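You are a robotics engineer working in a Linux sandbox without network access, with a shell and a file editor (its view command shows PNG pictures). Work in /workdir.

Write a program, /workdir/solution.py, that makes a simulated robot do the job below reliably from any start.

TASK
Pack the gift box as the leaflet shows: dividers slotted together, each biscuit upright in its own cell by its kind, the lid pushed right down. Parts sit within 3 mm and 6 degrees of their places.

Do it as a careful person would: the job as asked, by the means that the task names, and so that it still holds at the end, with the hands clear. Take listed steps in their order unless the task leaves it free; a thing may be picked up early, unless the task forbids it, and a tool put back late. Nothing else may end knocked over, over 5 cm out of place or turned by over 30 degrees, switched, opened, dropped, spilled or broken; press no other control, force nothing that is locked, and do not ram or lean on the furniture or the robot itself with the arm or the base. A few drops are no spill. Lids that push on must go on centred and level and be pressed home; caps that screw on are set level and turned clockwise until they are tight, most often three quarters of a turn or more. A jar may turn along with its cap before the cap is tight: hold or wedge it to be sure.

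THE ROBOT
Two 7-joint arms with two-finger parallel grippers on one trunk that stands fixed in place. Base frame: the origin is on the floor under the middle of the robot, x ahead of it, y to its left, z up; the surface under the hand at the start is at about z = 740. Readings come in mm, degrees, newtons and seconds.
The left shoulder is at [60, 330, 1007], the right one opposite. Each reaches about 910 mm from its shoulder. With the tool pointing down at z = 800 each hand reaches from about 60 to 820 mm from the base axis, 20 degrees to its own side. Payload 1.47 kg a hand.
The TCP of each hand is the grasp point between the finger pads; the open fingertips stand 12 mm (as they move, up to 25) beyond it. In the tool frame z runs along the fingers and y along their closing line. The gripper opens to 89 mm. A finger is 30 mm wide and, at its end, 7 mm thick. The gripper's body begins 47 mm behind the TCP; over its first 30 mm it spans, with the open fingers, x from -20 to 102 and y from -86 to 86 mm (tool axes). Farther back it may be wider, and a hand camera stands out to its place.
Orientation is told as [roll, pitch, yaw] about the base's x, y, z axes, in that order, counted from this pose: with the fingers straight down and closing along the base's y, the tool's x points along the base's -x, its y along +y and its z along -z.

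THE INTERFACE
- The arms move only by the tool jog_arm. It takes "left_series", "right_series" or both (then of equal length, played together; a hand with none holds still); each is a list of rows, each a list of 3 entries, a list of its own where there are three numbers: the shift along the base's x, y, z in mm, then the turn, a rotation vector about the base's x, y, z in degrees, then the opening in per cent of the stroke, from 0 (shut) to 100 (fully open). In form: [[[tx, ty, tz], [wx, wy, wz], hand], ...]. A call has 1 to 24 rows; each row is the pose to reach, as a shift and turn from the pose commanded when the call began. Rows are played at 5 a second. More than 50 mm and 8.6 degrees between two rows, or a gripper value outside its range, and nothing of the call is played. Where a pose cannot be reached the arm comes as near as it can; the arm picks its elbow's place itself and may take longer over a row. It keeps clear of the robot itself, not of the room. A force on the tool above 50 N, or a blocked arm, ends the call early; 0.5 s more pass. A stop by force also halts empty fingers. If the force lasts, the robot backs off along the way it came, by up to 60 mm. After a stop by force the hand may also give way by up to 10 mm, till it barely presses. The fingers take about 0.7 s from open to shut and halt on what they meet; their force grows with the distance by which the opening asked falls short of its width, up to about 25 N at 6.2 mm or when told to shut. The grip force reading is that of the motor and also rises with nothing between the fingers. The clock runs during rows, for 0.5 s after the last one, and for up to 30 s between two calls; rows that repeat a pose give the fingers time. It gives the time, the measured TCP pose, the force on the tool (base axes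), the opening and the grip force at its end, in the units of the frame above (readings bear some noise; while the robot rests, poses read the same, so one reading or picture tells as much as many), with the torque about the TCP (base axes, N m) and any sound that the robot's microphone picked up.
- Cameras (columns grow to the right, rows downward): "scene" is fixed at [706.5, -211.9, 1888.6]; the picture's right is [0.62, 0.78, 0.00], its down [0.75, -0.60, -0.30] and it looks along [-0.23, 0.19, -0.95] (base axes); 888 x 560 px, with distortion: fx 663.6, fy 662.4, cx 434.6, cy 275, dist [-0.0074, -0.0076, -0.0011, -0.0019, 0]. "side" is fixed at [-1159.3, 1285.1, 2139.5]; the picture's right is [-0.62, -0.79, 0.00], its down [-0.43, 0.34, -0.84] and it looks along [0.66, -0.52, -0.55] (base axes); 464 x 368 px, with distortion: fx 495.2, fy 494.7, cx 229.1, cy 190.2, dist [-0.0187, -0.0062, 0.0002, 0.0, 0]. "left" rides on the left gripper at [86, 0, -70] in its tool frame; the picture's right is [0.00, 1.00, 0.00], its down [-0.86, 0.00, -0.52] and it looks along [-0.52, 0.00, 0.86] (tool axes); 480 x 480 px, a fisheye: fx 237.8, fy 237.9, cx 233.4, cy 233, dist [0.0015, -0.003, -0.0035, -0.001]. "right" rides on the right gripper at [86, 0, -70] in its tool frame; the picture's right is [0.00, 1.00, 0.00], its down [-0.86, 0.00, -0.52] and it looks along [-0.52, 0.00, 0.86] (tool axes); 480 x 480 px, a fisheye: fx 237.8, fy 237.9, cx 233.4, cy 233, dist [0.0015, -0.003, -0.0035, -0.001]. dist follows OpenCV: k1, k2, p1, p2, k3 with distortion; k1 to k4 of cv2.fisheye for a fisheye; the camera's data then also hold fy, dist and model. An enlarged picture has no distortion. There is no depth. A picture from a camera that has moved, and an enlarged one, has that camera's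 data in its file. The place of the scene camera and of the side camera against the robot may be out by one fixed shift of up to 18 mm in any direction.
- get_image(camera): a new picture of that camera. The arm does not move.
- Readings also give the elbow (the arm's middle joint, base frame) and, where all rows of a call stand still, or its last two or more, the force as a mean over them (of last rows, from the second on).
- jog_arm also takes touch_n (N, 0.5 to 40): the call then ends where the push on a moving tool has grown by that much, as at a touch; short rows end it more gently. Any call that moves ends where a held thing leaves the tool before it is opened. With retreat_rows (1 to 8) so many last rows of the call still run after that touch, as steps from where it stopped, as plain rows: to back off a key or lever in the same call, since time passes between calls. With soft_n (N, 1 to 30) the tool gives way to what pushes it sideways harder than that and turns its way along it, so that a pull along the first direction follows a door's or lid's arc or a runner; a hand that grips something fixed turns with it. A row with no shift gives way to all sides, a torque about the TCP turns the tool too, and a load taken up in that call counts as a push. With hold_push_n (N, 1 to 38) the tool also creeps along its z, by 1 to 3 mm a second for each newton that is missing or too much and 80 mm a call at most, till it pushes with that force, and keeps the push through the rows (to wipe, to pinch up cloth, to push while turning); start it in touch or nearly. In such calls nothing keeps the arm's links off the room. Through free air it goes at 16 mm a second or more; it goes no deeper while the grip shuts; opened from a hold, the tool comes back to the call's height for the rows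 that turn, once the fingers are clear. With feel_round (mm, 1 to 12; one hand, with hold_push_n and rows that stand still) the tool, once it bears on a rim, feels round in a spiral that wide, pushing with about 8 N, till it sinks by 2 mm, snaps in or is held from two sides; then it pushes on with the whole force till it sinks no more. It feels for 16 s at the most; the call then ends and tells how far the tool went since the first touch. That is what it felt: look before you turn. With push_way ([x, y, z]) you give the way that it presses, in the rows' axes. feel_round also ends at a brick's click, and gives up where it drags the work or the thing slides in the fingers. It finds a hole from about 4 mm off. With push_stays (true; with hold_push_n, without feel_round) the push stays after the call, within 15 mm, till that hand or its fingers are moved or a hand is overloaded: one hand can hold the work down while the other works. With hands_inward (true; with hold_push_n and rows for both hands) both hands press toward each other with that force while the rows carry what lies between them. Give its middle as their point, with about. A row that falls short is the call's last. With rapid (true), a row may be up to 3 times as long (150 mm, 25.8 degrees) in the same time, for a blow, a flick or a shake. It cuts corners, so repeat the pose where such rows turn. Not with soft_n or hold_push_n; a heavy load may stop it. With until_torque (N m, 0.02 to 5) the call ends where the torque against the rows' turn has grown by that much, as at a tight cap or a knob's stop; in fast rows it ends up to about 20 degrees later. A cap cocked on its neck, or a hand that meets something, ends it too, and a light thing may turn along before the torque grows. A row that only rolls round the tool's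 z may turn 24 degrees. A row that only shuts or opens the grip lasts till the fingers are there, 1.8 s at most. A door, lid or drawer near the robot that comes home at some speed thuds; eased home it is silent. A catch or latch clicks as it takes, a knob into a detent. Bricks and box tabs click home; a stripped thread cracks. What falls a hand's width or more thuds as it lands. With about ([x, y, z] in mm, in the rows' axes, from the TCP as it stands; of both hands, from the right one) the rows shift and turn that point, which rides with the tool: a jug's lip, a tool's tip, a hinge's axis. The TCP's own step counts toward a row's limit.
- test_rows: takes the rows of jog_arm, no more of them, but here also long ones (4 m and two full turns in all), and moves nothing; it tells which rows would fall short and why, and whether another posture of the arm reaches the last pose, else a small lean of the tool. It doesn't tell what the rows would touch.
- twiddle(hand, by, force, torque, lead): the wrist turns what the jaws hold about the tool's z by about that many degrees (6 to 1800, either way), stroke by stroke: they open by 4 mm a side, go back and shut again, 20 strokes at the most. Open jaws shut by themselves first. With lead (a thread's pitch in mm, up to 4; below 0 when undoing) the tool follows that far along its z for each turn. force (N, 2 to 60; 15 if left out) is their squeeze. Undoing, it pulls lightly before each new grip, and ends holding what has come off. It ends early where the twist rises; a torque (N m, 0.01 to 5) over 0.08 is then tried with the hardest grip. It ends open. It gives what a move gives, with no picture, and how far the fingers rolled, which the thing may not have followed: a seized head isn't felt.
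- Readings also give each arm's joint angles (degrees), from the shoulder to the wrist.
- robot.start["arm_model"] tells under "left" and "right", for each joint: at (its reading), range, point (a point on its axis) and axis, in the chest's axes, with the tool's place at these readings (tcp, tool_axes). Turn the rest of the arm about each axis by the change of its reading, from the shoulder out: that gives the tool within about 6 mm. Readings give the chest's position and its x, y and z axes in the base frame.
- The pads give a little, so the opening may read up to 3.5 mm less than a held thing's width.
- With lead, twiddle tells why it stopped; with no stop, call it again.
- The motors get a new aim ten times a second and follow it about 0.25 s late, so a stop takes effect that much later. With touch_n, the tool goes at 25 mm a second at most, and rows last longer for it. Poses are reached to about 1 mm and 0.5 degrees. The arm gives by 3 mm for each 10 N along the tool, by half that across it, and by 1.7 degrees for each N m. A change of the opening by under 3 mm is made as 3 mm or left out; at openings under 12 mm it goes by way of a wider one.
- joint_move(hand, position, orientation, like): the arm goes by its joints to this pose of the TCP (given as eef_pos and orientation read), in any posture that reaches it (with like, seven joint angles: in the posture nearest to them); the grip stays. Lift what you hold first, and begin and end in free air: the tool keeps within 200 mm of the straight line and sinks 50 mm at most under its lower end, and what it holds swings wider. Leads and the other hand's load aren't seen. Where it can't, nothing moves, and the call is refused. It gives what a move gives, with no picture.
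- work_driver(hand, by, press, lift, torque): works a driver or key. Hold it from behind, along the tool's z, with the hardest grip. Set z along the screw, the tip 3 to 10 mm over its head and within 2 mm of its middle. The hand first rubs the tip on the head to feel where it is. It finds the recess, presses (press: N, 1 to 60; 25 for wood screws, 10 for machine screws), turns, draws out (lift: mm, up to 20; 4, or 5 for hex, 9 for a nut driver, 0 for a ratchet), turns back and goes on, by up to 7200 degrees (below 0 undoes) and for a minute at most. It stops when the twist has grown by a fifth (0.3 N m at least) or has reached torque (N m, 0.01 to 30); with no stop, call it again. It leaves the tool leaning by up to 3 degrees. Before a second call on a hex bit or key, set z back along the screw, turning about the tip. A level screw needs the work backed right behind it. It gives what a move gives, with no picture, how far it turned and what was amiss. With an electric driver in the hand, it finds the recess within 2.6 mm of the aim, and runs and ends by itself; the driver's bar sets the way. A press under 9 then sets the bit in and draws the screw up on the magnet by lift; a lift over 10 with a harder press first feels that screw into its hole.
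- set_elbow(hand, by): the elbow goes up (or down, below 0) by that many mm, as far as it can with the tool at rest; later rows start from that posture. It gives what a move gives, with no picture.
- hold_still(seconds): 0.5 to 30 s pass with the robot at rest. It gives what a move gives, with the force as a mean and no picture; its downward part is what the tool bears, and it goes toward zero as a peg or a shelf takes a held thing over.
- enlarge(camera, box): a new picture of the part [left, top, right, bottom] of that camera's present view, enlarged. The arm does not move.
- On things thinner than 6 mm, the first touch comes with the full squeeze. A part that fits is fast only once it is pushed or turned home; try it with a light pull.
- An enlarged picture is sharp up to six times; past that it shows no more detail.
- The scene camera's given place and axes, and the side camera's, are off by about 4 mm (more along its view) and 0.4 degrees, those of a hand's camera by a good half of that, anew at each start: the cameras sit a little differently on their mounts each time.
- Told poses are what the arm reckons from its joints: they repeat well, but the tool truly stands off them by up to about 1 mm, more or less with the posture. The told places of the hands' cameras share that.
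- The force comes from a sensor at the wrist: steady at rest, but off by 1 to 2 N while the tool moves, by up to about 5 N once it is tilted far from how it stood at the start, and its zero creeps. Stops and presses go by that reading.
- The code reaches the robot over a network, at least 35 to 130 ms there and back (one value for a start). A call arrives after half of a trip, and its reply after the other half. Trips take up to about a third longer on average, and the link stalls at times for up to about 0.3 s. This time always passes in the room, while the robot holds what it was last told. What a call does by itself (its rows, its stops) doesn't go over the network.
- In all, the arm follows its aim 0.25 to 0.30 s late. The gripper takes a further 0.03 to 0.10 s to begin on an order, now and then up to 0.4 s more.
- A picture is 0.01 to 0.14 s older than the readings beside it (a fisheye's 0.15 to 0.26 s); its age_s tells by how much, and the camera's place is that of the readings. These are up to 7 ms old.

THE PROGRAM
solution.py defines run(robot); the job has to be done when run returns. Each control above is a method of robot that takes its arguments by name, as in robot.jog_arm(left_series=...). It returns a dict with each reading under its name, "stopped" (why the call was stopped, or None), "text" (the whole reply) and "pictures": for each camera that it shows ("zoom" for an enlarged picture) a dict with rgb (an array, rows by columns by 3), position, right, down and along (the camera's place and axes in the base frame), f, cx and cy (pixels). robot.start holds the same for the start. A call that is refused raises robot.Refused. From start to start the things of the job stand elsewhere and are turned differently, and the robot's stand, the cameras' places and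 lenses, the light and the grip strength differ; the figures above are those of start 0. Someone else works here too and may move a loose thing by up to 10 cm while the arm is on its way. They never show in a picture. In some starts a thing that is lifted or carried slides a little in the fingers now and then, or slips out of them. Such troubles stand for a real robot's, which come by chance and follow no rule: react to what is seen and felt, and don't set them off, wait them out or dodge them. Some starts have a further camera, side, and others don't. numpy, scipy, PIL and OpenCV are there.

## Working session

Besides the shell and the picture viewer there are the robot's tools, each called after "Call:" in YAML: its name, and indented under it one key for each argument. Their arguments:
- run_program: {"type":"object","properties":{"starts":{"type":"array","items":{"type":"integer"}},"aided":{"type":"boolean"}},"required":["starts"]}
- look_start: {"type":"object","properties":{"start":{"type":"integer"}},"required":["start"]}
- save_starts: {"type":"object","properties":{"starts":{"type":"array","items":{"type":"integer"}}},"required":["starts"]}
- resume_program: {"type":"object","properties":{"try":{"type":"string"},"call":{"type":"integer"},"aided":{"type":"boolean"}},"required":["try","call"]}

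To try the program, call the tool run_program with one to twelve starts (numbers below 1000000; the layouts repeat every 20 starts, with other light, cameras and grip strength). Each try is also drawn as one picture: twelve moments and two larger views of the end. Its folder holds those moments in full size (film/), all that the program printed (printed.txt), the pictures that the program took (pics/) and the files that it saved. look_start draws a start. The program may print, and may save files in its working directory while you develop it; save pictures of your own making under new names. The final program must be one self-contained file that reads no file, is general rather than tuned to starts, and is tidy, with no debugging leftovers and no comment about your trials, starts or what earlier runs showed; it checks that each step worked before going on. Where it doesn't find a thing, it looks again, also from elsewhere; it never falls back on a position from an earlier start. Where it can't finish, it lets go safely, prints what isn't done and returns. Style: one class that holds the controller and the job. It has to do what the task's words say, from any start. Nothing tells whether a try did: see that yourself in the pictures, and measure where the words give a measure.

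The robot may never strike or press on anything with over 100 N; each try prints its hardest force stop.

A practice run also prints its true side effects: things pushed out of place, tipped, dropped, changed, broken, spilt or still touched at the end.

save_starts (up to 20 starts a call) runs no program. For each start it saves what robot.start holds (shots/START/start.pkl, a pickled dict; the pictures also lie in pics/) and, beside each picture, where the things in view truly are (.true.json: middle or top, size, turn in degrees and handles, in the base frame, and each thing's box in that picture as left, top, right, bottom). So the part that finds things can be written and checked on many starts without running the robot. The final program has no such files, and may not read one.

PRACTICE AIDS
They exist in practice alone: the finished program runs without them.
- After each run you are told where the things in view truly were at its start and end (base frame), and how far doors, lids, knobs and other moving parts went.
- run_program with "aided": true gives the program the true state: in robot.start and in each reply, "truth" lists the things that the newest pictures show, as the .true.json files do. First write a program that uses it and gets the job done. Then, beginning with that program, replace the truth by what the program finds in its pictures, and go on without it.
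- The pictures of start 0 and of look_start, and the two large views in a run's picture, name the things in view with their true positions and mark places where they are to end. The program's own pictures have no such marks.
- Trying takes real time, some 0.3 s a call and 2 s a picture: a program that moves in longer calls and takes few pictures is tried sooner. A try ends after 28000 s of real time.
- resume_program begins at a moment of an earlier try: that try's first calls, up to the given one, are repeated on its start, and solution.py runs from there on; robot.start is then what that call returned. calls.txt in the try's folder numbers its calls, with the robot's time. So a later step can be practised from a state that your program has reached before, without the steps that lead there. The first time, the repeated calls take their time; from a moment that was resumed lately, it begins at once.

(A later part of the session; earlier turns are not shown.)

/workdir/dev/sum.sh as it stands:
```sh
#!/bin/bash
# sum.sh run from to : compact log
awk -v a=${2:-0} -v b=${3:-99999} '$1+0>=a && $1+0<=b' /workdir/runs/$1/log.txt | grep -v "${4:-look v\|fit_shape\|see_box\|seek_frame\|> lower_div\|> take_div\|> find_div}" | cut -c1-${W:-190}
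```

Call:
run_program:
  starts: [142,154,153,155,152,149,147,160,161,163,164,168]
  aided: true

```text
start 142: the program ran to its end; ended at 1232 s after 767 calls; force stops 0; side effects: none; picture: runs/029_start142/film.png
truly, at the start (base frame, mm): gift box middle [475.0, 91.0, 761.0], turned 177.0 degrees; long divider middle [299.0, -234.0, 762.0], turned -86.0 degrees; long divider middle [330.0, -232.0, 762.0], turned -86.0 degrees; short divider middle [361.0, -230.0, 762.0], turned -86.0 degrees; short divider middle [392.0, -228.0, 762.0], turned -86.0 degrees; short divider middle [423.0, -226.0, 762.0], turned -86.0 degrees; chocolate sandwich biscuit middle [285.0, 474.0, 762.0], turned -82.0 degrees; vanilla sandwich biscuit middle [350.0, 385.0, 766.0], turned 112.0 degrees; pistachio sandwich biscuit middle [323.0, 249.0, 766.0], turned -153.0 degrees; chocolate sandwich biscuit middle [407.0, 477.0, 766.0], turned -62.0 degrees; vanilla sandwich biscuit middle [426.0, 384.0, 766.0], turned -179.0 degrees; pistachio sandwich biscuit middle [427.0, 256.0, 766.0], turned 151.0 degrees; pistachio sandwich biscuit middle [501.0, 298.0, 766.0], turned -133.0 degrees; vanilla sandwich biscuit middle [502.0, 383.0, 766.0], turned -110.0 degrees; chocolate sandwich biscuit middle [503.0, 468.0, 766.0], turned -87.0 degrees; pistachio sandwich biscuit middle [609.0, 328.0, 766.0], turned -90.0 degrees
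truly, at the end (base frame, mm): gift box middle [476.0, 90.0, 761.0], turned 177.0 degrees; long divider middle [474.0, 64.0, 756.0], turned -3.0 degrees; long divider middle [476.0, 116.0, 756.0], turned 177.0 degrees; short divider middle [424.0, 93.0, 756.0], turned -92.0 degrees; short divider middle [475.0, 90.0, 756.0], turned -93.0 degrees; short divider middle [526.0, 88.0, 756.0], turned -93.0 degrees; chocolate sandwich biscuit middle [554.0, 137.0, 760.0], turned -105.0 degrees; vanilla sandwich biscuit middle [447.0, 42.0, 760.0], turned 102.0 degrees; pistachio sandwich biscuit middle [450.0, 92.0, 760.0], turned -145.0 degrees; chocolate sandwich biscuit middle [402.0, 143.0, 760.0], turned -95.0 degrees; vanilla sandwich biscuit middle [552.0, 87.0, 760.0], turned -104.0 degrees; pistachio sandwich biscuit middle [498.0, 39.0, 760.0], turned 162.0 degrees; pistachio sandwich biscuit middle [451.0, 142.0, 760.0], turned -138.0 degrees; vanilla sandwich biscuit middle [398.0, 94.0, 760.0], turned 146.0 degrees; chocolate sandwich biscuit middle [398.0, 42.0, 760.0], turned -179.0 degrees; pistachio sandwich biscuit middle [501.0, 87.0, 760.0], turned -123.0 degrees

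start 154: the program ran to its end; ended at 975 s after 665 calls; force stops 0; side effects: none; picture: runs/029_start154/film.png
truly, at the start (base frame, mm): gift box middle [553.0, 107.0, 761.0], turned -86.0 degrees; long divider middle [344.0, -215.0, 762.0], turned -87.0 degrees; long divider middle [375.0, -213.0, 762.0], turned -87.0 degrees; short divider middle [406.0, -212.0, 762.0], turned -87.0 degrees; short divider middle [437.0, -210.0, 762.0], turned -87.0 degrees; short divider middle [468.0, -208.0, 762.0], turned -87.0 degrees; chocolate sandwich biscuit middle [377.0, 500.0, 766.0], turned -83.0 degrees; vanilla sandwich biscuit middle [356.0, 411.0, 766.0], turned -17.0 degrees; pistachio sandwich biscuit middle [374.0, 237.0, 762.0], turned 10.0 degrees; chocolate sandwich biscuit middle [446.0, 514.0, 766.0], turned 83.0 degrees; vanilla sandwich biscuit middle [451.0, 376.0, 766.0], turned 103.0 degrees; pistachio sandwich biscuit middle [466.0, 262.0, 766.0], turned -22.0 degrees; pistachio sandwich biscuit middle [537.0, 307.0, 766.0], turned -130.0 degrees; vanilla sandwich biscuit middle [535.0, 392.0, 766.0], turned -107.0 degrees; chocolate sandwich biscuit middle [533.0, 477.0, 766.0], turned -84.0 degrees; pistachio sandwich biscuit middle [640.0, 289.0, 766.0], turned 164.0 degrees
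truly, at the end (base frame, mm): gift box middle [554.0, 107.0, 761.0], turned -86.0 degrees; long divider middle [528.0, 105.0, 756.0], turned -86.0 degrees; long divider middle [579.0, 109.0, 756.0], turned 94.0 degrees; short divider middle [558.0, 55.0, 756.0], turned -176.0 degrees; short divider middle [549.0, 158.0, 756.0], turned 5.0 degrees; short divider middle [554.0, 107.0, 756.0], turned 4.0 degrees; chocolate sandwich biscuit middle [598.0, 186.0, 760.0], turned -127.0 degrees; vanilla sandwich biscuit middle [501.0, 128.0, 760.0], turned -130.0 degrees; pistachio sandwich biscuit middle [555.0, 82.0, 760.0], turned 2.0 degrees; chocolate sandwich biscuit middle [509.0, 26.0, 760.0], turned 52.0 degrees; vanilla sandwich biscuit middle [547.0, 184.0, 760.0], turned 97.0 degrees; pistachio sandwich biscuit middle [505.0, 78.0, 760.0], turned -101.0 degrees; pistachio sandwich biscuit middle [602.0, 136.0, 760.0], turned -41.0 degrees; vanilla sandwich biscuit middle [558.0, 31.0, 760.0], turned -130.0 degrees; chocolate sandwich biscuit middle [496.0, 180.0, 760.0], turned -79.0 degrees; pistachio sandwich biscuit middle [552.0, 132.0, 760.0], turned 175.0 degrees

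start 153: the program ran to its end; ended at 2511 s after 1160 calls; force stops 0; side effects: none; picture: runs/029_start153/film.png
truly, at the start (base frame, mm): gift box middle [423.0, 53.0, 761.0], turned 168.0 degrees; long divider middle [255.0, -260.0, 762.0], turned -91.0 degrees; long divider middle [286.0, -261.0, 762.0], turned -91.0 degrees; short divider middle [317.0, -261.0, 762.0], turned -91.0 degrees; short divider middle [348.0, -262.0, 762.0], turned -91.0 degrees; short divider middle [379.0, -263.0, 762.0], turned -91.0 degrees; chocolate sandwich biscuit middle [288.0, 407.0, 766.0], turned 89.0 degrees; vanilla sandwich biscuit middle [287.0, 322.0, 766.0], turned 112.0 degrees; pistachio sandwich biscuit middle [263.0, 230.0, 766.0], turned -109.0 degrees; chocolate sandwich biscuit middle [367.0, 427.0, 766.0], turned -129.0 degrees; vanilla sandwich biscuit middle [372.0, 359.0, 766.0], turned 15.0 degrees; pistachio sandwich biscuit middle [362.0, 236.0, 766.0], turned -156.0 degrees; pistachio sandwich biscuit middle [443.0, 224.0, 766.0], turned -49.0 degrees; vanilla sandwich biscuit middle [439.0, 320.0, 766.0], turned -110.0 degrees; chocolate sandwich biscuit middle [440.0, 405.0, 766.0], turned -87.0 degrees; pistachio sandwich biscuit middle [549.0, 213.0, 766.0], turned 90.0 degrees
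truly, at the end (base frame, mm): gift box middle [423.0, 52.0, 761.0], turned 168.0 degrees; long divider middle [428.0, 78.0, 756.0], turned -12.0 degrees; long divider middle [417.0, 27.0, 756.0], turned -12.0 degrees; short divider middle [372.0, 63.0, 756.0], turned -102.0 degrees; short divider middle [423.0, 52.0, 756.0], turned -102.0 degrees; short divider middle [473.0, 42.0, 756.0], turned -103.0 degrees; chocolate sandwich biscuit middle [508.0, 87.0, 760.0], turned 46.0 degrees; vanilla sandwich biscuit middle [443.0, 401.0, 770.0], turned 178.0 degrees; pistachio sandwich biscuit middle [263.0, 230.0, 766.0], turned -109.0 degrees; chocolate sandwich biscuit middle [487.0, -13.0, 760.0], turned -178.0 degrees; vanilla sandwich biscuit middle [387.0, 7.0, 760.0], turned -6.0 degrees; pistachio sandwich biscuit middle [362.0, 236.0, 766.0], turned -156.0 degrees; pistachio sandwich biscuit middle [443.0, 224.0, 766.0], turned -49.0 degrees; vanilla sandwich biscuit middle [350.0, 66.0, 760.0], turned 152.0 degrees; chocolate sandwich biscuit middle [339.0, 17.0, 760.0], turned -174.0 degrees; pistachio sandwich biscuit middle [549.0, 213.0, 766.0], turned 90.0 degrees
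Not done: biscuits, lid (5 cells are still empty).

start 155: the program ran to its end; ended at 1041 s after 670 calls; force stops 0; side effects: none; picture: runs/029_start155/film.png
truly, at the start (base frame, mm): gift box middle [537.0, -21.0, 761.0], turned -110.0 degrees; long divider middle [291.0, -335.0, 762.0], turned -85.0 degrees; long divider middle [321.0, -332.0, 762.0], turned -85.0 degrees; short divider middle [352.0, -329.0, 762.0], turned -85.0 degrees; short divider middle [383.0, -327.0, 762.0], turned -85.0 degrees; short divider middle [414.0, -324.0, 762.0], turned -85.0 degrees; chocolate sandwich biscuit middle [303.0, 401.0, 766.0], turned -111.0 degrees; vanilla sandwich biscuit middle [319.0, 255.0, 766.0], turned -26.0 degrees; pistachio sandwich biscuit middle [298.0, 137.0, 761.0], turned -19.0 degrees; chocolate sandwich biscuit middle [413.0, 373.0, 766.0], turned 157.0 degrees; vanilla sandwich biscuit middle [410.0, 288.0, 766.0], turned -180.0 degrees; pistachio sandwich biscuit middle [381.0, 164.0, 766.0], turned -50.0 degrees; pistachio sandwich biscuit middle [467.0, 195.0, 766.0], turned -113.0 degrees; vanilla sandwich biscuit middle [486.0, 286.0, 766.0], turned -111.0 degrees; chocolate sandwich biscuit middle [488.0, 485.0, 756.0], turned -165.0 degrees; pistachio sandwich biscuit middle [588.0, 179.0, 766.0], turned 40.0 degrees
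truly, at the end (base frame, mm): gift box middle [537.0, -22.0, 761.0], turned -110.0 degrees; long divider middle [562.0, -31.0, 756.0], turned -110.0 degrees; long divider middle [513.0, -13.0, 756.0], turned -110.0 degrees; short divider middle [555.0, 27.0, 756.0], turned -20.0 degrees; short divider middle [519.0, -70.0, 756.0], turned -20.0 degrees; short divider middle [537.0, -22.0, 756.0], turned -20.0 degrees; chocolate sandwich biscuit middle [610.0, 33.0, 760.0], turned -157.0 degrees; vanilla sandwich biscuit middle [575.0, -63.0, 760.0], turned 59.0 degrees; pistachio sandwich biscuit middle [529.0, -46.0, 760.0], turned -50.0 degrees; chocolate sandwich biscuit middle [514.0, 67.0, 760.0], turned 125.0 degrees; vanilla sandwich biscuit middle [510.0, -94.0, 760.0], turned 174.0 degrees; pistachio sandwich biscuit middle [593.0, -15.0, 760.0], turned 52.0 degrees; pistachio sandwich biscuit middle [480.0, -28.0, 760.0], turned -25.0 degrees; vanilla sandwich biscuit middle [563.0, 51.0, 760.0], turned -126.0 degrees; chocolate sandwich biscuit middle [559.0, -111.0, 760.0], turned -147.0 degrees; pistachio sandwich biscuit middle [546.0, 2.0, 760.0], turned 25.0 degrees

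start 152: the program ran to its end; ended at 904 s after 598 calls; force stops 0; side effects: none; picture: runs/029_start152/film.png
truly, at the start (base frame, mm): gift box middle [485.0, 6.0, 761.0], turned -7.0 degrees; long divider middle [290.0, -289.0, 762.0], turned -93.0 degrees; long divider middle [321.0, -290.0, 762.0], turned -93.0 degrees; short divider middle [352.0, -292.0, 762.0], turned -93.0 degrees; short divider middle [383.0, -294.0, 762.0], turned -93.0 degrees; short divider middle [414.0, -295.0, 762.0], turned -93.0 degrees; chocolate sandwich biscuit middle [281.0, 377.0, 761.0], turned 100.0 degrees; vanilla sandwich biscuit middle [348.0, 314.0, 766.0], turned 83.0 degrees; pistachio sandwich biscuit middle [337.0, 179.0, 766.0], turned -44.0 degrees; chocolate sandwich biscuit middle [421.0, 381.0, 766.0], turned 111.0 degrees; vanilla sandwich biscuit middle [427.0, 290.0, 766.0], turned -178.0 degrees; pistachio sandwich biscuit middle [430.0, 164.0, 766.0], turned -80.0 degrees; pistachio sandwich biscuit middle [503.0, 205.0, 766.0], turned -132.0 degrees; vanilla sandwich biscuit middle [503.0, 290.0, 766.0], turned -109.0 degrees; chocolate sandwich biscuit middle [503.0, 375.0, 766.0], turned -86.0 degrees; pistachio sandwich biscuit middle [579.0, 205.0, 766.0], turned -63.0 degrees
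truly, at the end (base frame, mm): gift box middle [486.0, 4.0, 761.0], turned -7.0 degrees; long divider middle [482.0, -21.0, 756.0], turned -7.0 degrees; long divider middle [488.0, 30.0, 756.0], turned -7.0 degrees; short divider middle [434.0, 11.0, 756.0], turned -96.0 degrees; short divider middle [537.0, -1.0, 756.0], turned -97.0 degrees; short divider middle [486.0, 4.0, 756.0], turned -97.0 degrees; chocolate sandwich biscuit middle [568.0, 45.0, 760.0], turned 77.0 degrees; vanilla sandwich biscuit middle [454.0, -43.0, 760.0], turned 72.0 degrees; pistachio sandwich biscuit middle [511.0, 1.0, 760.0], turned -21.0 degrees; chocolate sandwich biscuit middle [415.0, 63.0, 760.0], turned 101.0 degrees; vanilla sandwich biscuit middle [561.0, -4.0, 760.0], turned 101.0 degrees; pistachio sandwich biscuit middle [467.0, 58.0, 760.0], turned -67.0 degrees; pistachio sandwich biscuit middle [505.0, -50.0, 760.0], turned -117.0 degrees; vanilla sandwich biscuit middle [410.0, 13.0, 760.0], turned 159.0 degrees; chocolate sandwich biscuit middle [405.0, -37.0, 760.0], turned -107.0 degrees; pistachio sandwich biscuit middle [461.0, 7.0, 760.0], turned -58.0 degrees

start 149: the program ran to its end; ended at 874 s after 576 calls; force stops 0; side effects: none; picture: runs/029_start149/film.png
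truly, at the start (base frame, mm): gift box middle [572.0, 84.0, 761.0], turned -92.0 degrees; long divider middle [405.0, -190.0, 762.0], turned -90.0 degrees; long divider middle [436.0, -190.0, 762.0], turned -90.0 degrees; short divider middle [467.0, -190.0, 762.0], turned -90.0 degrees; short divider middle [498.0, -190.0, 762.0], turned -90.0 degrees; short divider middle [529.0, -190.0, 762.0], turned -90.0 degrees; chocolate sandwich biscuit middle [431.0, 482.0, 766.0], turned 100.0 degrees; vanilla sandwich biscuit middle [445.0, 395.0, 766.0], turned 111.0 degrees; pistachio sandwich biscuit middle [442.0, 243.0, 762.0], turned 8.0 degrees; chocolate sandwich biscuit middle [524.0, 476.0, 766.0], turned 157.0 degrees; vanilla sandwich biscuit middle [520.0, 392.0, 766.0], turned 180.0 degrees; pistachio sandwich biscuit middle [517.0, 307.0, 766.0], turned -157.0 degrees; pistachio sandwich biscuit middle [592.0, 276.0, 766.0], turned -73.0 degrees; vanilla sandwich biscuit middle [596.0, 388.0, 766.0], turned -111.0 degrees; chocolate sandwich biscuit middle [595.0, 515.0, 766.0], turned 158.0 degrees; pistachio sandwich biscuit middle [671.0, 253.0, 766.0], turned 70.0 degrees
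truly, at the end (base frame, mm): gift box middle [571.0, 81.0, 761.0], turned -92.0 degrees; long divider middle [545.0, 82.0, 756.0], turned -92.0 degrees; long divider middle [597.0, 80.0, 756.0], turned -92.0 degrees; short divider middle [571.0, 81.0, 756.0], turned -2.0 degrees; short divider middle [573.0, 133.0, 756.0], turned -2.0 degrees; short divider middle [569.0, 30.0, 756.0], turned 178.0 degrees; chocolate sandwich biscuit middle [516.0, 7.0, 760.0], turned 71.0 degrees; vanilla sandwich biscuit middle [573.0, 157.0, 760.0], turned 102.0 degrees; pistachio sandwich biscuit middle [569.0, 56.0, 760.0], turned -51.0 degrees; chocolate sandwich biscuit middle [624.0, 155.0, 760.0], turned 132.0 degrees; vanilla sandwich biscuit middle [567.0, 5.0, 760.0], turned 176.0 degrees; pistachio sandwich biscuit middle [518.0, 57.0, 760.0], turned 107.0 degrees; pistachio sandwich biscuit middle [622.0, 104.0, 760.0], turned 10.0 degrees; vanilla sandwich biscuit middle [520.0, 108.0, 760.0], turned -35.0 degrees; chocolate sandwich biscuit middle [523.0, 160.0, 760.0], turned 132.0 degrees; pistachio sandwich biscuit middle [572.0, 106.0, 760.0], turned 73.0 degrees

start 147: the program ran to its end; ended at 759 s after 539 calls; force stops 0; side effects: none; picture: runs/029_start147/film.png
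truly, at the start (base frame, mm): gift box middle [506.0, 16.0, 761.0], turned -157.0 degrees; long divider middle [307.0, -261.0, 762.0], turned -91.0 degrees; long divider middle [338.0, -261.0, 762.0], turned -91.0 degrees; short divider middle [369.0, -261.0, 762.0], turned -91.0 degrees; short divider middle [400.0, -262.0, 762.0], turned -91.0 degrees; short divider middle [431.0, -262.0, 762.0], turned -91.0 degrees; chocolate sandwich biscuit middle [303.0, 386.0, 766.0], turned -114.0 degrees; vanilla sandwich biscuit middle [347.0, 301.0, 766.0], turned 32.0 degrees; pistachio sandwich biscuit middle [351.0, 205.0, 766.0], turned 136.0 degrees; chocolate sandwich biscuit middle [437.0, 406.0, 766.0], turned -126.0 degrees; vanilla sandwich biscuit middle [427.0, 290.0, 766.0], turned -178.0 degrees; pistachio sandwich biscuit middle [427.0, 205.0, 766.0], turned -155.0 degrees; pistachio sandwich biscuit middle [503.0, 205.0, 766.0], turned -132.0 degrees; vanilla sandwich biscuit middle [503.0, 290.0, 766.0], turned -109.0 degrees; chocolate sandwich biscuit middle [503.0, 375.0, 766.0], turned -86.0 degrees; pistachio sandwich biscuit middle [609.0, 191.0, 766.0], turned -56.0 degrees
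truly, at the end (base frame, mm): gift box middle [507.0, 16.0, 761.0], turned -157.0 degrees; long divider middle [517.0, -8.0, 756.0], turned -157.0 degrees; long divider middle [497.0, 40.0, 756.0], turned -157.0 degrees; short divider middle [459.0, -4.0, 756.0], turned -67.0 degrees; short divider middle [507.0, 16.0, 756.0], turned -67.0 degrees; short divider middle [554.0, 37.0, 756.0], turned -66.0 degrees; chocolate sandwich biscuit middle [456.0, -61.0, 760.0], turned 160.0 degrees; vanilla sandwich biscuit middle [511.0, 73.0, 760.0], turned 68.0 degrees; pistachio sandwich biscuit middle [529.0, 25.0, 760.0], turned 89.0 degrees; chocolate sandwich biscuit middle [597.0, -1.0, 760.0], turned 161.0 degrees; vanilla sandwich biscuit middle [577.0, 46.0, 760.0], turned 127.0 degrees; pistachio sandwich biscuit middle [550.0, -20.0, 760.0], turned -110.0 degrees; pistachio sandwich biscuit middle [463.0, 52.0, 760.0], turned -101.0 degrees; vanilla sandwich biscuit middle [436.0, -14.0, 760.0], turned -175.0 degrees; chocolate sandwich biscuit middle [556.0, 92.0, 760.0], turned -92.0 degrees; pistachio sandwich biscuit middle [484.0, 5.0, 760.0], turned -110.0 degrees

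start 160: the program ran to its end; ended at 1967 s after 928 calls; force stops 0; side effects: none; picture: runs/029_start160/film.png
truly, at the start (base frame, mm): gift box middle [531.0, 58.0, 761.0], turned 41.0 degrees; long divider middle [297.0, -251.0, 762.0], turned -90.0 degrees; long divider middle [328.0, -252.0, 762.0], turned -90.0 degrees; short divider middle [359.0, -252.0, 762.0], turned -90.0 degrees; short divider middle [390.0, -252.0, 762.0], turned -90.0 degrees; short divider middle [421.0, -252.0, 762.0], turned -90.0 degrees; chocolate sandwich biscuit middle [336.0, 472.0, 766.0], turned -41.0 degrees; vanilla sandwich biscuit middle [351.0, 364.0, 766.0], turned 112.0 degrees; pistachio sandwich biscuit middle [349.0, 279.0, 766.0], turned 135.0 degrees; chocolate sandwich biscuit middle [429.0, 447.0, 766.0], turned 158.0 degrees; vanilla sandwich biscuit middle [427.0, 362.0, 766.0], turned -179.0 degrees; pistachio sandwich biscuit middle [424.0, 245.0, 766.0], turned 53.0 degrees; pistachio sandwich biscuit middle [515.0, 246.0, 766.0], turned 170.0 degrees; vanilla sandwich biscuit middle [503.0, 360.0, 766.0], turned -110.0 degrees; chocolate sandwich biscuit middle [505.0, 445.0, 766.0], turned -87.0 degrees; pistachio sandwich biscuit middle [593.0, 270.0, 766.0], turned -37.0 degrees
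truly, at the end (base frame, mm): gift box middle [533.0, 58.0, 761.0], turned 41.0 degrees; long divider middle [550.0, 39.0, 756.0], turned -139.0 degrees; long divider middle [516.0, 78.0, 756.0], turned -139.0 degrees; short divider middle [495.0, 24.0, 756.0], turned -49.0 degrees; short divider middle [572.0, 93.0, 756.0], turned -48.0 degrees; short divider middle [532.0, 59.0, 756.0], turned -49.0 degrees; chocolate sandwich biscuit middle [510.0, -31.0, 760.0], turned -126.0 degrees; vanilla sandwich biscuit middle [476.0, 8.0, 760.0], turned 56.0 degrees; pistachio sandwich biscuit middle [349.0, 279.0, 766.0], turned 135.0 degrees; chocolate sandwich biscuit middle [624.0, 71.0, 760.0], turned 83.0 degrees; vanilla sandwich biscuit middle [592.0, 110.0, 760.0], turned 117.0 degrees; pistachio sandwich biscuit middle [424.0, 245.0, 766.0], turned 53.0 degrees; pistachio sandwich biscuit middle [515.0, 248.0, 766.0], turned 170.0 degrees; vanilla sandwich biscuit middle [506.0, 446.0, 769.0], turned 80.0 degrees; chocolate sandwich biscuit middle [556.0, 147.0, 760.0], turned -151.0 degrees; pistachio sandwich biscuit middle [593.0, 270.0, 766.0], turned -37.0 degrees
Not done: biscuits, lid (5 cells are still empty).

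start 161: the program ran to its end; ended at 816 s after 588 calls; force stops 0; side effects: none; picture: runs/029_start161/film.png
truly, at the start (base frame, mm): gift box middle [475.0, 105.0, 761.0], turned -92.0 degrees; long divider middle [238.0, -217.0, 762.0], turned -88.0 degrees; long divider middle [268.0, -216.0, 762.0], turned -88.0 degrees; short divider middle [299.0, -215.0, 762.0], turned -88.0 degrees; short divider middle [330.0, -214.0, 762.0], turned -88.0 degrees; short divider middle [361.0, -213.0, 762.0], turned -88.0 degrees; chocolate sandwich biscuit middle [254.0, 506.0, 766.0], turned -38.0 degrees; vanilla sandwich biscuit middle [254.0, 404.0, 766.0], turned 59.0 degrees; pistachio sandwich biscuit middle [288.0, 300.0, 766.0], turned 138.0 degrees; chocolate sandwich biscuit middle [354.0, 508.0, 766.0], turned 61.0 degrees; vanilla sandwich biscuit middle [327.0, 377.0, 766.0], turned 125.0 degrees; pistachio sandwich biscuit middle [364.0, 302.0, 766.0], turned -153.0 degrees; pistachio sandwich biscuit middle [440.0, 305.0, 766.0], turned -130.0 degrees; vanilla sandwich biscuit middle [437.0, 390.0, 766.0], turned -107.0 degrees; chocolate sandwich biscuit middle [456.0, 496.0, 766.0], turned -67.0 degrees; pistachio sandwich biscuit middle [537.0, 283.0, 766.0], turned 117.0 degrees
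truly, at the end (base frame, mm): gift box middle [475.0, 105.0, 761.0], turned -92.0 degrees; long divider middle [501.0, 105.0, 756.0], turned -92.0 degrees; long divider middle [449.0, 107.0, 756.0], turned -92.0 degrees; short divider middle [472.0, 55.0, 756.0], turned -2.0 degrees; short divider middle [477.0, 157.0, 756.0], turned -2.0 degrees; short divider middle [475.0, 105.0, 756.0], turned -2.0 degrees; chocolate sandwich biscuit middle [421.0, 30.0, 760.0], turned -104.0 degrees; vanilla sandwich biscuit middle [472.0, 30.0, 760.0], turned 26.0 degrees; pistachio sandwich biscuit middle [474.0, 80.0, 760.0], turned 127.0 degrees; chocolate sandwich biscuit middle [524.0, 26.0, 760.0], turned -32.0 degrees; vanilla sandwich biscuit middle [524.0, 77.0, 760.0], turned 13.0 degrees; pistachio sandwich biscuit middle [475.0, 130.0, 760.0], turned -169.0 degrees; pistachio sandwich biscuit middle [423.0, 81.0, 760.0], turned 141.0 degrees; vanilla sandwich biscuit middle [478.0, 182.0, 760.0], turned -130.0 degrees; chocolate sandwich biscuit middle [529.0, 180.0, 760.0], turned -88.0 degrees; pistachio sandwich biscuit middle [526.0, 128.0, 760.0], turned -144.0 degrees

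start 163: the program ran to its end; ended at 2283 s after 1241 calls; force stops 0; side effects: none; picture: runs/029_start163/film.png
truly, at the start (base frame, mm): gift box middle [484.0, -52.0, 761.0], turned -3.0 degrees; long divider middle [252.0, -340.0, 762.0], turned -91.0 degrees; long divider middle [283.0, -341.0, 762.0], turned -91.0 degrees; short divider middle [314.0, -341.0, 762.0], turned -91.0 degrees; short divider middle [345.0, -342.0, 762.0], turned -91.0 degrees; short divider middle [376.0, -342.0, 762.0], turned -91.0 degrees; chocolate sandwich biscuit middle [286.0, 309.0, 766.0], turned 88.0 degrees; vanilla sandwich biscuit middle [261.0, 248.0, 766.0], turned -81.0 degrees; pistachio sandwich biscuit middle [256.0, 94.0, 766.0], turned -38.0 degrees; chocolate sandwich biscuit middle [381.0, 307.0, 766.0], turned 149.0 degrees; vanilla sandwich biscuit middle [361.0, 237.0, 766.0], turned 177.0 degrees; pistachio sandwich biscuit middle [356.0, 136.0, 766.0], turned -157.0 degrees; pistachio sandwich biscuit middle [432.0, 133.0, 766.0], turned -134.0 degrees; vanilla sandwich biscuit middle [435.0, 218.0, 766.0], turned -111.0 degrees; chocolate sandwich biscuit middle [486.0, 350.0, 766.0], turned 73.0 degrees; pistachio sandwich biscuit middle [525.0, 121.0, 766.0], turned -132.0 degrees
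truly, at the end (base frame, mm): gift box middle [485.0, -56.0, 761.0], turned -3.0 degrees; long divider middle [485.0, -30.0, 756.0], turned -3.0 degrees; long divider middle [483.0, -81.0, 756.0], turned -3.0 degrees; short divider middle [536.0, -58.0, 756.0], turned -93.0 degrees; short divider middle [432.0, -53.0, 756.0], turned -93.0 degrees; short divider middle [483.0, -55.0, 756.0], turned -93.0 degrees; chocolate sandwich biscuit middle [559.0, -110.0, 760.0], turned 84.0 degrees; vanilla sandwich biscuit middle [512.0, -5.0, 760.0], turned -52.0 degrees; pistachio sandwich biscuit middle [461.0, -56.0, 760.0], turned -73.0 degrees; chocolate sandwich biscuit middle [563.0, -10.0, 760.0], turned 157.0 degrees; vanilla sandwich biscuit middle [456.0, -105.0, 760.0], turned -169.0 degrees; pistachio sandwich biscuit middle [462.0, -3.0, 760.0], turned -133.0 degrees; pistachio sandwich biscuit middle [507.0, -108.0, 760.0], turned -109.0 degrees; vanilla sandwich biscuit middle [409.0, -53.0, 760.0], turned 175.0 degrees; chocolate sandwich biscuit middle [411.0, -1.0, 760.0], turned 74.0 degrees; pistachio sandwich biscuit middle [510.0, -58.0, 760.0], turned -34.0 degrees

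start 164: the program ran to its end; ended at 742 s after 553 calls; force stops 0; side effects: none; picture: runs/029_start164/film.png
truly, at the start (base frame, mm): gift box middle [452.0, 55.0, 761.0], turned -101.0 degrees; long divider middle [305.0, -240.0, 762.0], turned -90.0 degrees; long divider middle [336.0, -240.0, 762.0], turned -90.0 degrees; short divider middle [367.0, -240.0, 762.0], turned -90.0 degrees; short divider middle [398.0, -240.0, 762.0], turned -90.0 degrees; short divider middle [429.0, -240.0, 762.0], turned -90.0 degrees; chocolate sandwich biscuit middle [296.0, 421.0, 766.0], turned 87.0 degrees; vanilla sandwich biscuit middle [346.0, 333.0, 766.0], turned 74.0 degrees; pistachio sandwich biscuit middle [304.0, 207.0, 766.0], turned 28.0 degrees; chocolate sandwich biscuit middle [405.0, 443.0, 766.0], turned -36.0 degrees; vanilla sandwich biscuit middle [413.0, 340.0, 766.0], turned -179.0 degrees; pistachio sandwich biscuit middle [421.0, 274.0, 766.0], turned -12.0 degrees; pistachio sandwich biscuit middle [487.0, 253.0, 766.0], turned -133.0 degrees; vanilla sandwich biscuit middle [489.0, 338.0, 766.0], turned -110.0 degrees; chocolate sandwich biscuit middle [488.0, 466.0, 766.0], turned 34.0 degrees; pistachio sandwich biscuit middle [589.0, 264.0, 766.0], turned 101.0 degrees
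truly, at the end (base frame, mm): gift box middle [454.0, 55.0, 761.0], turned -101.0 degrees; long divider middle [479.0, 50.0, 756.0], turned -101.0 degrees; long divider middle [429.0, 60.0, 756.0], turned -101.0 degrees; short divider middle [444.0, 5.0, 756.0], turned -11.0 degrees; short divider middle [465.0, 106.0, 756.0], turned -11.0 degrees; short divider middle [454.0, 55.0, 756.0], turned -11.0 degrees; chocolate sandwich biscuit middle [490.0, -30.0, 760.0], turned 43.0 degrees; vanilla sandwich biscuit middle [439.0, -19.0, 760.0], turned 113.0 degrees; pistachio sandwich biscuit middle [449.0, 31.0, 760.0], turned 31.0 degrees; chocolate sandwich biscuit middle [519.0, 121.0, 760.0], turned -67.0 degrees; vanilla sandwich biscuit middle [409.0, 91.0, 760.0], turned -118.0 degrees; pistachio sandwich biscuit middle [509.0, 70.0, 760.0], turned 74.0 degrees; pistachio sandwich biscuit middle [400.0, 40.0, 760.0], turned -77.0 degrees; vanilla sandwich biscuit middle [468.0, 131.0, 760.0], turned -118.0 degrees; chocolate sandwich biscuit middle [389.0, -9.0, 760.0], turned 9.0 degrees; pistachio sandwich biscuit middle [459.0, 80.0, 760.0], turned 95.0 degrees

start 168: the program ran to its end; ended at 966 s after 583 calls; force stops 0; side effects: none; picture: runs/029_start168/film.png
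truly, at the start (base frame, mm): gift box middle [430.0, 90.0, 761.0], turned -91.0 degrees; long divider middle [245.0, -223.0, 762.0], turned -92.0 degrees; long divider middle [276.0, -224.0, 762.0], turned -92.0 degrees; short divider middle [307.0, -226.0, 762.0], turned -92.0 degrees; short divider middle [338.0, -227.0, 762.0], turned -92.0 degrees; short divider middle [369.0, -228.0, 762.0], turned -92.0 degrees; chocolate sandwich biscuit middle [291.0, 512.0, 766.0], turned 67.0 degrees; vanilla sandwich biscuit middle [300.0, 404.0, 766.0], turned -25.0 degrees; pistachio sandwich biscuit middle [279.0, 272.0, 766.0], turned 162.0 degrees; chocolate sandwich biscuit middle [373.0, 507.0, 766.0], turned 82.0 degrees; vanilla sandwich biscuit middle [377.0, 390.0, 766.0], turned -178.0 degrees; pistachio sandwich biscuit middle [378.0, 254.0, 766.0], turned 64.0 degrees; pistachio sandwich biscuit middle [446.0, 289.0, 766.0], turned 1.0 degrees; vanilla sandwich biscuit middle [453.0, 390.0, 766.0], turned -109.0 degrees; chocolate sandwich biscuit middle [467.0, 508.0, 766.0], turned -149.0 degrees; pistachio sandwich biscuit middle [529.0, 305.0, 766.0], turned -63.0 degrees
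truly, at the end (base frame, mm): gift box middle [429.0, 97.0, 761.0], turned -91.0 degrees; long divider middle [455.0, 97.0, 756.0], turned -91.0 degrees; long divider middle [403.0, 98.0, 756.0], turned -91.0 degrees; short divider middle [428.0, 45.0, 756.0], turned -1.0 degrees; short divider middle [430.0, 149.0, 756.0], turned -1.0 degrees; short divider middle [429.0, 97.0, 756.0], turned -1.0 degrees; chocolate sandwich biscuit middle [376.0, 20.0, 760.0], turned 11.0 degrees; vanilla sandwich biscuit middle [429.0, 173.0, 760.0], turned -55.0 degrees; pistachio sandwich biscuit middle [279.0, 272.0, 766.0], turned 162.0 degrees; chocolate sandwich biscuit middle [378.0, 174.0, 760.0], turned 46.0 degrees; vanilla sandwich biscuit middle [426.0, 20.0, 760.0], turned 161.0 degrees; pistachio sandwich biscuit middle [374.0, 260.0, 766.0], turned 61.0 degrees; pistachio sandwich biscuit middle [447.0, 290.0, 766.0], turned 0.0 degrees; vanilla sandwich biscuit middle [433.0, 120.0, 760.0], turned -136.0 degrees; chocolate sandwich biscuit middle [483.0, 173.0, 760.0], turned 180.0 degrees; pistachio sandwich biscuit middle [529.0, 305.0, 766.0], turned -63.0 degrees
Not done: biscuits, lid (a biscuit has fallen into the box and does not come out).
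```

```bash
cd /workdir; python3 dev/res.py 029 | cut -c1-900
```

```text
142 off 2.4 2.2 1.8 n10 DROP0.3@78 insertD-@81 sz-@131 sz-@150 scoopD@178 scoopD-@187 scoopD@215 turnD-@253 sz-@301 sz-@340 scoopD@384 DROP0.8@494 insertD-@498 insertD-@545 scoopD@585 clear_box@823 drags6 
147 off 1.8 1.6 1.2 n10 DROP0.4@169 insertD-@172 measureB-@387 clear_box@396 clear_box@521 drags3 
149 off 2.0 1.9 1.9 n10 DROP0.9@211 insertD-@214 scoopD@228 clear_box@597 drags8 
152 off 1.8 1.7 1.0 n10 DROP0.3@70 takeD-@72 DROP0.5@198 insertD-@201 clear_box@439 drags12 
153 off 3.1 2.2 0.8 n5 DROP0.6@100 takeD-@102 insertD-@167 insertD-@280 DROP0.3@329 takeD-@331 SLIP@388 insertD-@390 SLIP@714 clear_box@718 measureB-@750 clear_box@757 measureB-@801 clear_box@809 shiftB@865 takeB-@878 clear_box@883 shiftB@959 takeB-@975 clear_box@981 shiftB@1043 takeB-@1058 clear_box@1065 shiftB@1132 takeB-@1146 clear_box@1152 measureB-@1222 clear_box@1234 shiftB@1293 takeB-@1309 clear_box@1316 takeB-@1394 clear_box@1405 shiftB@1474 takeB-@1488 clear_box@1493 takeB-@1575 clear_box@1582 shiftB@1649 takeB-@1660 clear_box@1666 shiftB@1728 takeB-@1745 clear_box@1753 turnB@1842 clear_box@1910 shiftB@1968 takeB-@1981 clear_box@1984 measureB-@2043 clear_box@2055 shiftB@2122 takeB-@2132 clear_box@2138 shiftB@2189 takeB-@2198 clear_box@2204 shiftB@2256 takeB-@2266 clear_box@2271 shiftB@2322 takeB-@2331 clear_box@2337 measureB-@2406 clear_box@2416 shiftB@2480 clear_box@2504 ERR@25
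154 off 1.6 1.2 1.2 n10 DROP0.3@75 insertD-@77 SLIP@182 takeD-@183 insertD-@229 DROP0.8@262 insertD-@266 scoopD@278 scoopD@388 clear_box@756 drags7 
155 off 1.9 1.7 1.3 n10 DROP0.6@101 insertD-@104 sz-@128 scoopD@151 DROP0.01@269 takeD-@271 SLIP@335 takeD-@336 turnB@535 SLIP@681 takeB-@682 clear_box@685 measureB-@703 clear_box@712 clear_box@880 drags7 
160 off 1.8 1.4 1.1 n5 DROP0.5@276 takeB-@278 clear_box@281 takeB-@339 clear_box@343 DROP0.8@423 clear_box@428 clear_box@531 shiftB@586 clear_box@610 turnB@645 clear_box@709 shiftB@730 clear_box@754 takeB-@788 clear_box@794 measureB-@829 clear_box@838 measureB-@863 clear_box@872 turnB@931 meet-@939 turnB-@943 clear_box@959 shiftB@1017 takeB-@1034 clear_box@1041 shiftB@1106 takeB-@1120 clear_box@1126 measureB-@1184 clear_box@1200 measureB-@1264 clear_box@1278 shiftB@1336 takeB-@1347 clear_box@1353 measureB-@1415 clear_box@1431 measureB-@1501 clear_box@1515 takeB-@1606 clear_box@1613 measureB-@1687 clear_box@1704 shiftB@1774 takeB-@1787 clear_box@1794 shiftB@1856 takeB-@1868 clear_box@1875 measureB-@1946 clear_box@1959 ERR@1963 drags0 Not done: biscuits, lid (5 cells are still empty).
161 off 2.0 1.8 1.7 n10 takeB-@372 clear_box@376 DROP0.3@398 clear_box@403 shiftB@505 DROP1.0@514 clear_box@520 DROP0.5@778 put_lid_on-@780 drags8 
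163 off 3.1 2.2 1.5 n10 DROP0.6@308 clear_box@314 measureB-@374 clear_box@385 turnB@432 DROP0.85@650 clear_box@655 shiftB@735 clear_box@760 turnB@799 turnB-@822 clear_box@842 turnB@893 turnB-@917 clear_box@938 turnB@1002 turnB-@1026 clear_box@1046 shiftB@1107 clear_box@1135 measureB-@1212 clear_box@1228 turnB@1309 turnB-@1333 clear_box@1353 turnB@1431 turnB-@1454 clear_box@1475 turnB@1560 turnB-@1584 clear_box@1604 measureB-@1678 clear_box@1694 shiftB@1758 clear_box@1783 turnB@1871 turnB-@1895 clear_box@1916 turnB@1996 turnB-@2020 clear_box@2040 turnB@2112 DROP1.0@2249 put_lid_on-@2253 drags5 
164 off 2.0 1.5 1.5 n10 DROP0.9@235 clear_box@241 DROP0.8@403 takeB-@405 clear_box@407 DROP0.8@703 put_lid_on-@706 drags5 
168 off 5.3 1.8 1.8 n6 clear_box@370 DROP0.5@427 clear_box@432 turnB@591 clear_box@653 shiftB@682 takeB-@693 clear_box@696 shiftB@736 clear_box@763 turnB@809 DROP0.7@809 meet-@813 turnB-@817 clear_box@819 shiftB@827 SLIP@842 takeB-@843 shiftB@851 takeB-@866 shiftB@873 SLIP@887 takeB-@888 shiftB@895 SLIP@911 takeB-@912 shiftB@918 SLIP@935 takeB-@936 shiftB@944 SLIP@961 takeB-@962 ERR@962 drags0 Not done: biscuits, lid (a biscuit has fallen into the box and does not come out).
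```

```bash
cd /workdir && X="look v\|fit_shape\|see_box\|seek_frame\|seek_bis\|lift_elbow\|< fetch\|> fetch\|> measure\|< measure\|> find_bis\|seated_b\|clear_box\|seek_change\|size_up_biscuit \[v[0-9]*\] \|room"; W=250 dev/sum.sh 029_start153 700 1160 "$X" | head -60
```

```text
 705.8   size_up_biscuit [v128 v129 v130] vanilla [285.8 320.7 764. ] = B(vanilla [286.6 319.9 766.4] t0 s0.73)
 705.8 > take_biscuit left B(vanilla [286.6 319.9 766.4] t0 s0.73) T(286.6 319.9 787.4|90.6 t0.0) 58
 709.2   call 473 left [286.7, 320.3, 787.2] [-0.1, 0.0, 90.4] F [0.2, -0.2, 0.3] M [0.04, 0.02, 0.0] w 58.4 
 714.6 < take_biscuit = T(0.4 0.0 20.9|0.0 t0.0)
 714.6 > place_biscuit left [-25.50 -51] T(0.4 0.0 20.9|0.0 t0.0)
 714.6   call 477 left [404.3, 165.6, 836.9] [0.4, -0.1, 81.8] F [0.0, -0.3, 0.3] M [0.04, -0.02, 0.0] w 37.6 stopped in row 5 (left hand): the held thing left the tool; the commanded pose is now the measured one
 716.1 < place_biscuit = None
 726.3 < find_biscuit = [left B(None [362.3 166.4 764. ] t126 s0.80)]
 750.6   size_up_biscuit [v135 v136 v137] None [362.3 166.4 764. ] = None
 792.9 < find_biscuit = [left B(None [363.9 164.6 764. ] t127 s0.81)]
 801.9   size_up_biscuit [v145 v146 v147] None [363.9 164.6 764. ] = None
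 855.5 < find_biscuit = [right B(vanilla [ 427.1 -257.   764. ] t89 s0.53)]
 865.7   size_up_biscuit [v156 v157 v158] vanilla [ 427.1 -257.   764. ] = B(vanilla [ 431.8 -259.9  768.5] t56 s0.41)
 865.7 > shift_biscuit right B(vanilla [ 431.8 -259.9  768.5] t56 s0.41)
 865.7 > take_biscuit right B(vanilla [ 431.8 -259.9  768.5] t56 s0.41) T(431.8 -259.9 786.5|-72.0 t0.0) 48
 875.6   call 542 right [432.3, -260.0, 797.2] [0.0, -0.1, -71.9] F [-1.1, -0.8, 1.1] M [0.1, -0.07, 0.0] w 47.5 stopped in row 6 (right hand): the force on the tool changed by as much as was asked; the commanded pose now lies on the
 878.0 < take_biscuit = None
 878.0 < shift_biscuit = None
 931.7 < find_biscuit = [right B(vanilla [ 490.9 -276.7  764. ] t65 s0.38)]
 959.2   size_up_biscuit [v167 v168 v169] vanilla [ 490.9 -276.7  764. ] = B(vanilla [ 528.1 -285.   748.6] t110 s0.37)
 959.2 > shift_biscuit right B(vanilla [ 528.1 -285.   748.6] t110 s0.37)
 959.2 > take_biscuit right B(vanilla [ 528.1 -285.   748.6] t110 s0.37) T(528.1 -285.0 766.6|-72.1 t0.0) 48
 973.4   call 574 right [527.7, -285.2, 798.5] [0.4, -0.2, -72.1] F [0.3, -0.7, 2.9] M [0.05, 0.01, -0.01] w 50.2 stopped in row 5 (right hand): the force on the tool changed by as much as was asked; the commanded pose now lies on the
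 975.7 < take_biscuit = None
 975.7 < shift_biscuit = None
1032.1 < find_biscuit = [right B(vanilla [ 454.9 -250.   764. ] t91 s0.54)]
1043.0   size_up_biscuit [v178 v179 v180] vanilla [ 454.9 -250.   764. ] = B(vanilla [ 451.5 -259.9  759.6] t54 s0.41)
1043.0 > shift_biscuit right B(vanilla [ 451.5 -259.9  759.6] t54 s0.41)
1043.0 > take_biscuit right B(vanilla [ 451.5 -259.9  759.6] t54 s0.41) T(445.8 -261.8 777.7|-162.1 t0.0) 48
1056.0   call 605 right [446.2, -261.5, 796.8] [0.1, 0.2, -161.9] F [-0.4, -1.0, 0.8] M [0.12, 0.03, 0.01] w 48.5 stopped in row 5 (right hand): the force on the tool changed by as much as was asked; the commanded pose now lies on the
1058.4 < take_biscuit = None
1058.4 < shift_biscuit = None
1115.8 < find_biscuit = [right B(vanilla [ 522.3 -244.1  764. ] t54 s0.44)]
1132.6   size_up_biscuit [v189 v190 v191] vanilla [ 522.3 -244.1  764. ] = B(vanilla [ 508.7 -241.7  778.2] t56 s0.46)
1132.6 > shift_biscuit right B(vanilla [ 508.7 -241.7  778.2] t56 s0.46)
1132.6 > take_biscuit right B(vanilla [ 508.7 -241.7  778.2] t56 s0.46) T(508.7 -241.7 796.2|-72.1 t0.0) 48
1143.5   call 635 right [507.8, -242.0, 796.9] [0.1, -0.1, -72.0] F [0.1, -0.4, 0.5] M [0.07, -0.02, -0.01] w 48.5 stopped in row 7 (right hand): the force on the tool changed by as much as was asked; the commanded pose now lies on the
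1146.4 < take_biscuit = None
1146.4 < shift_biscuit = None
```

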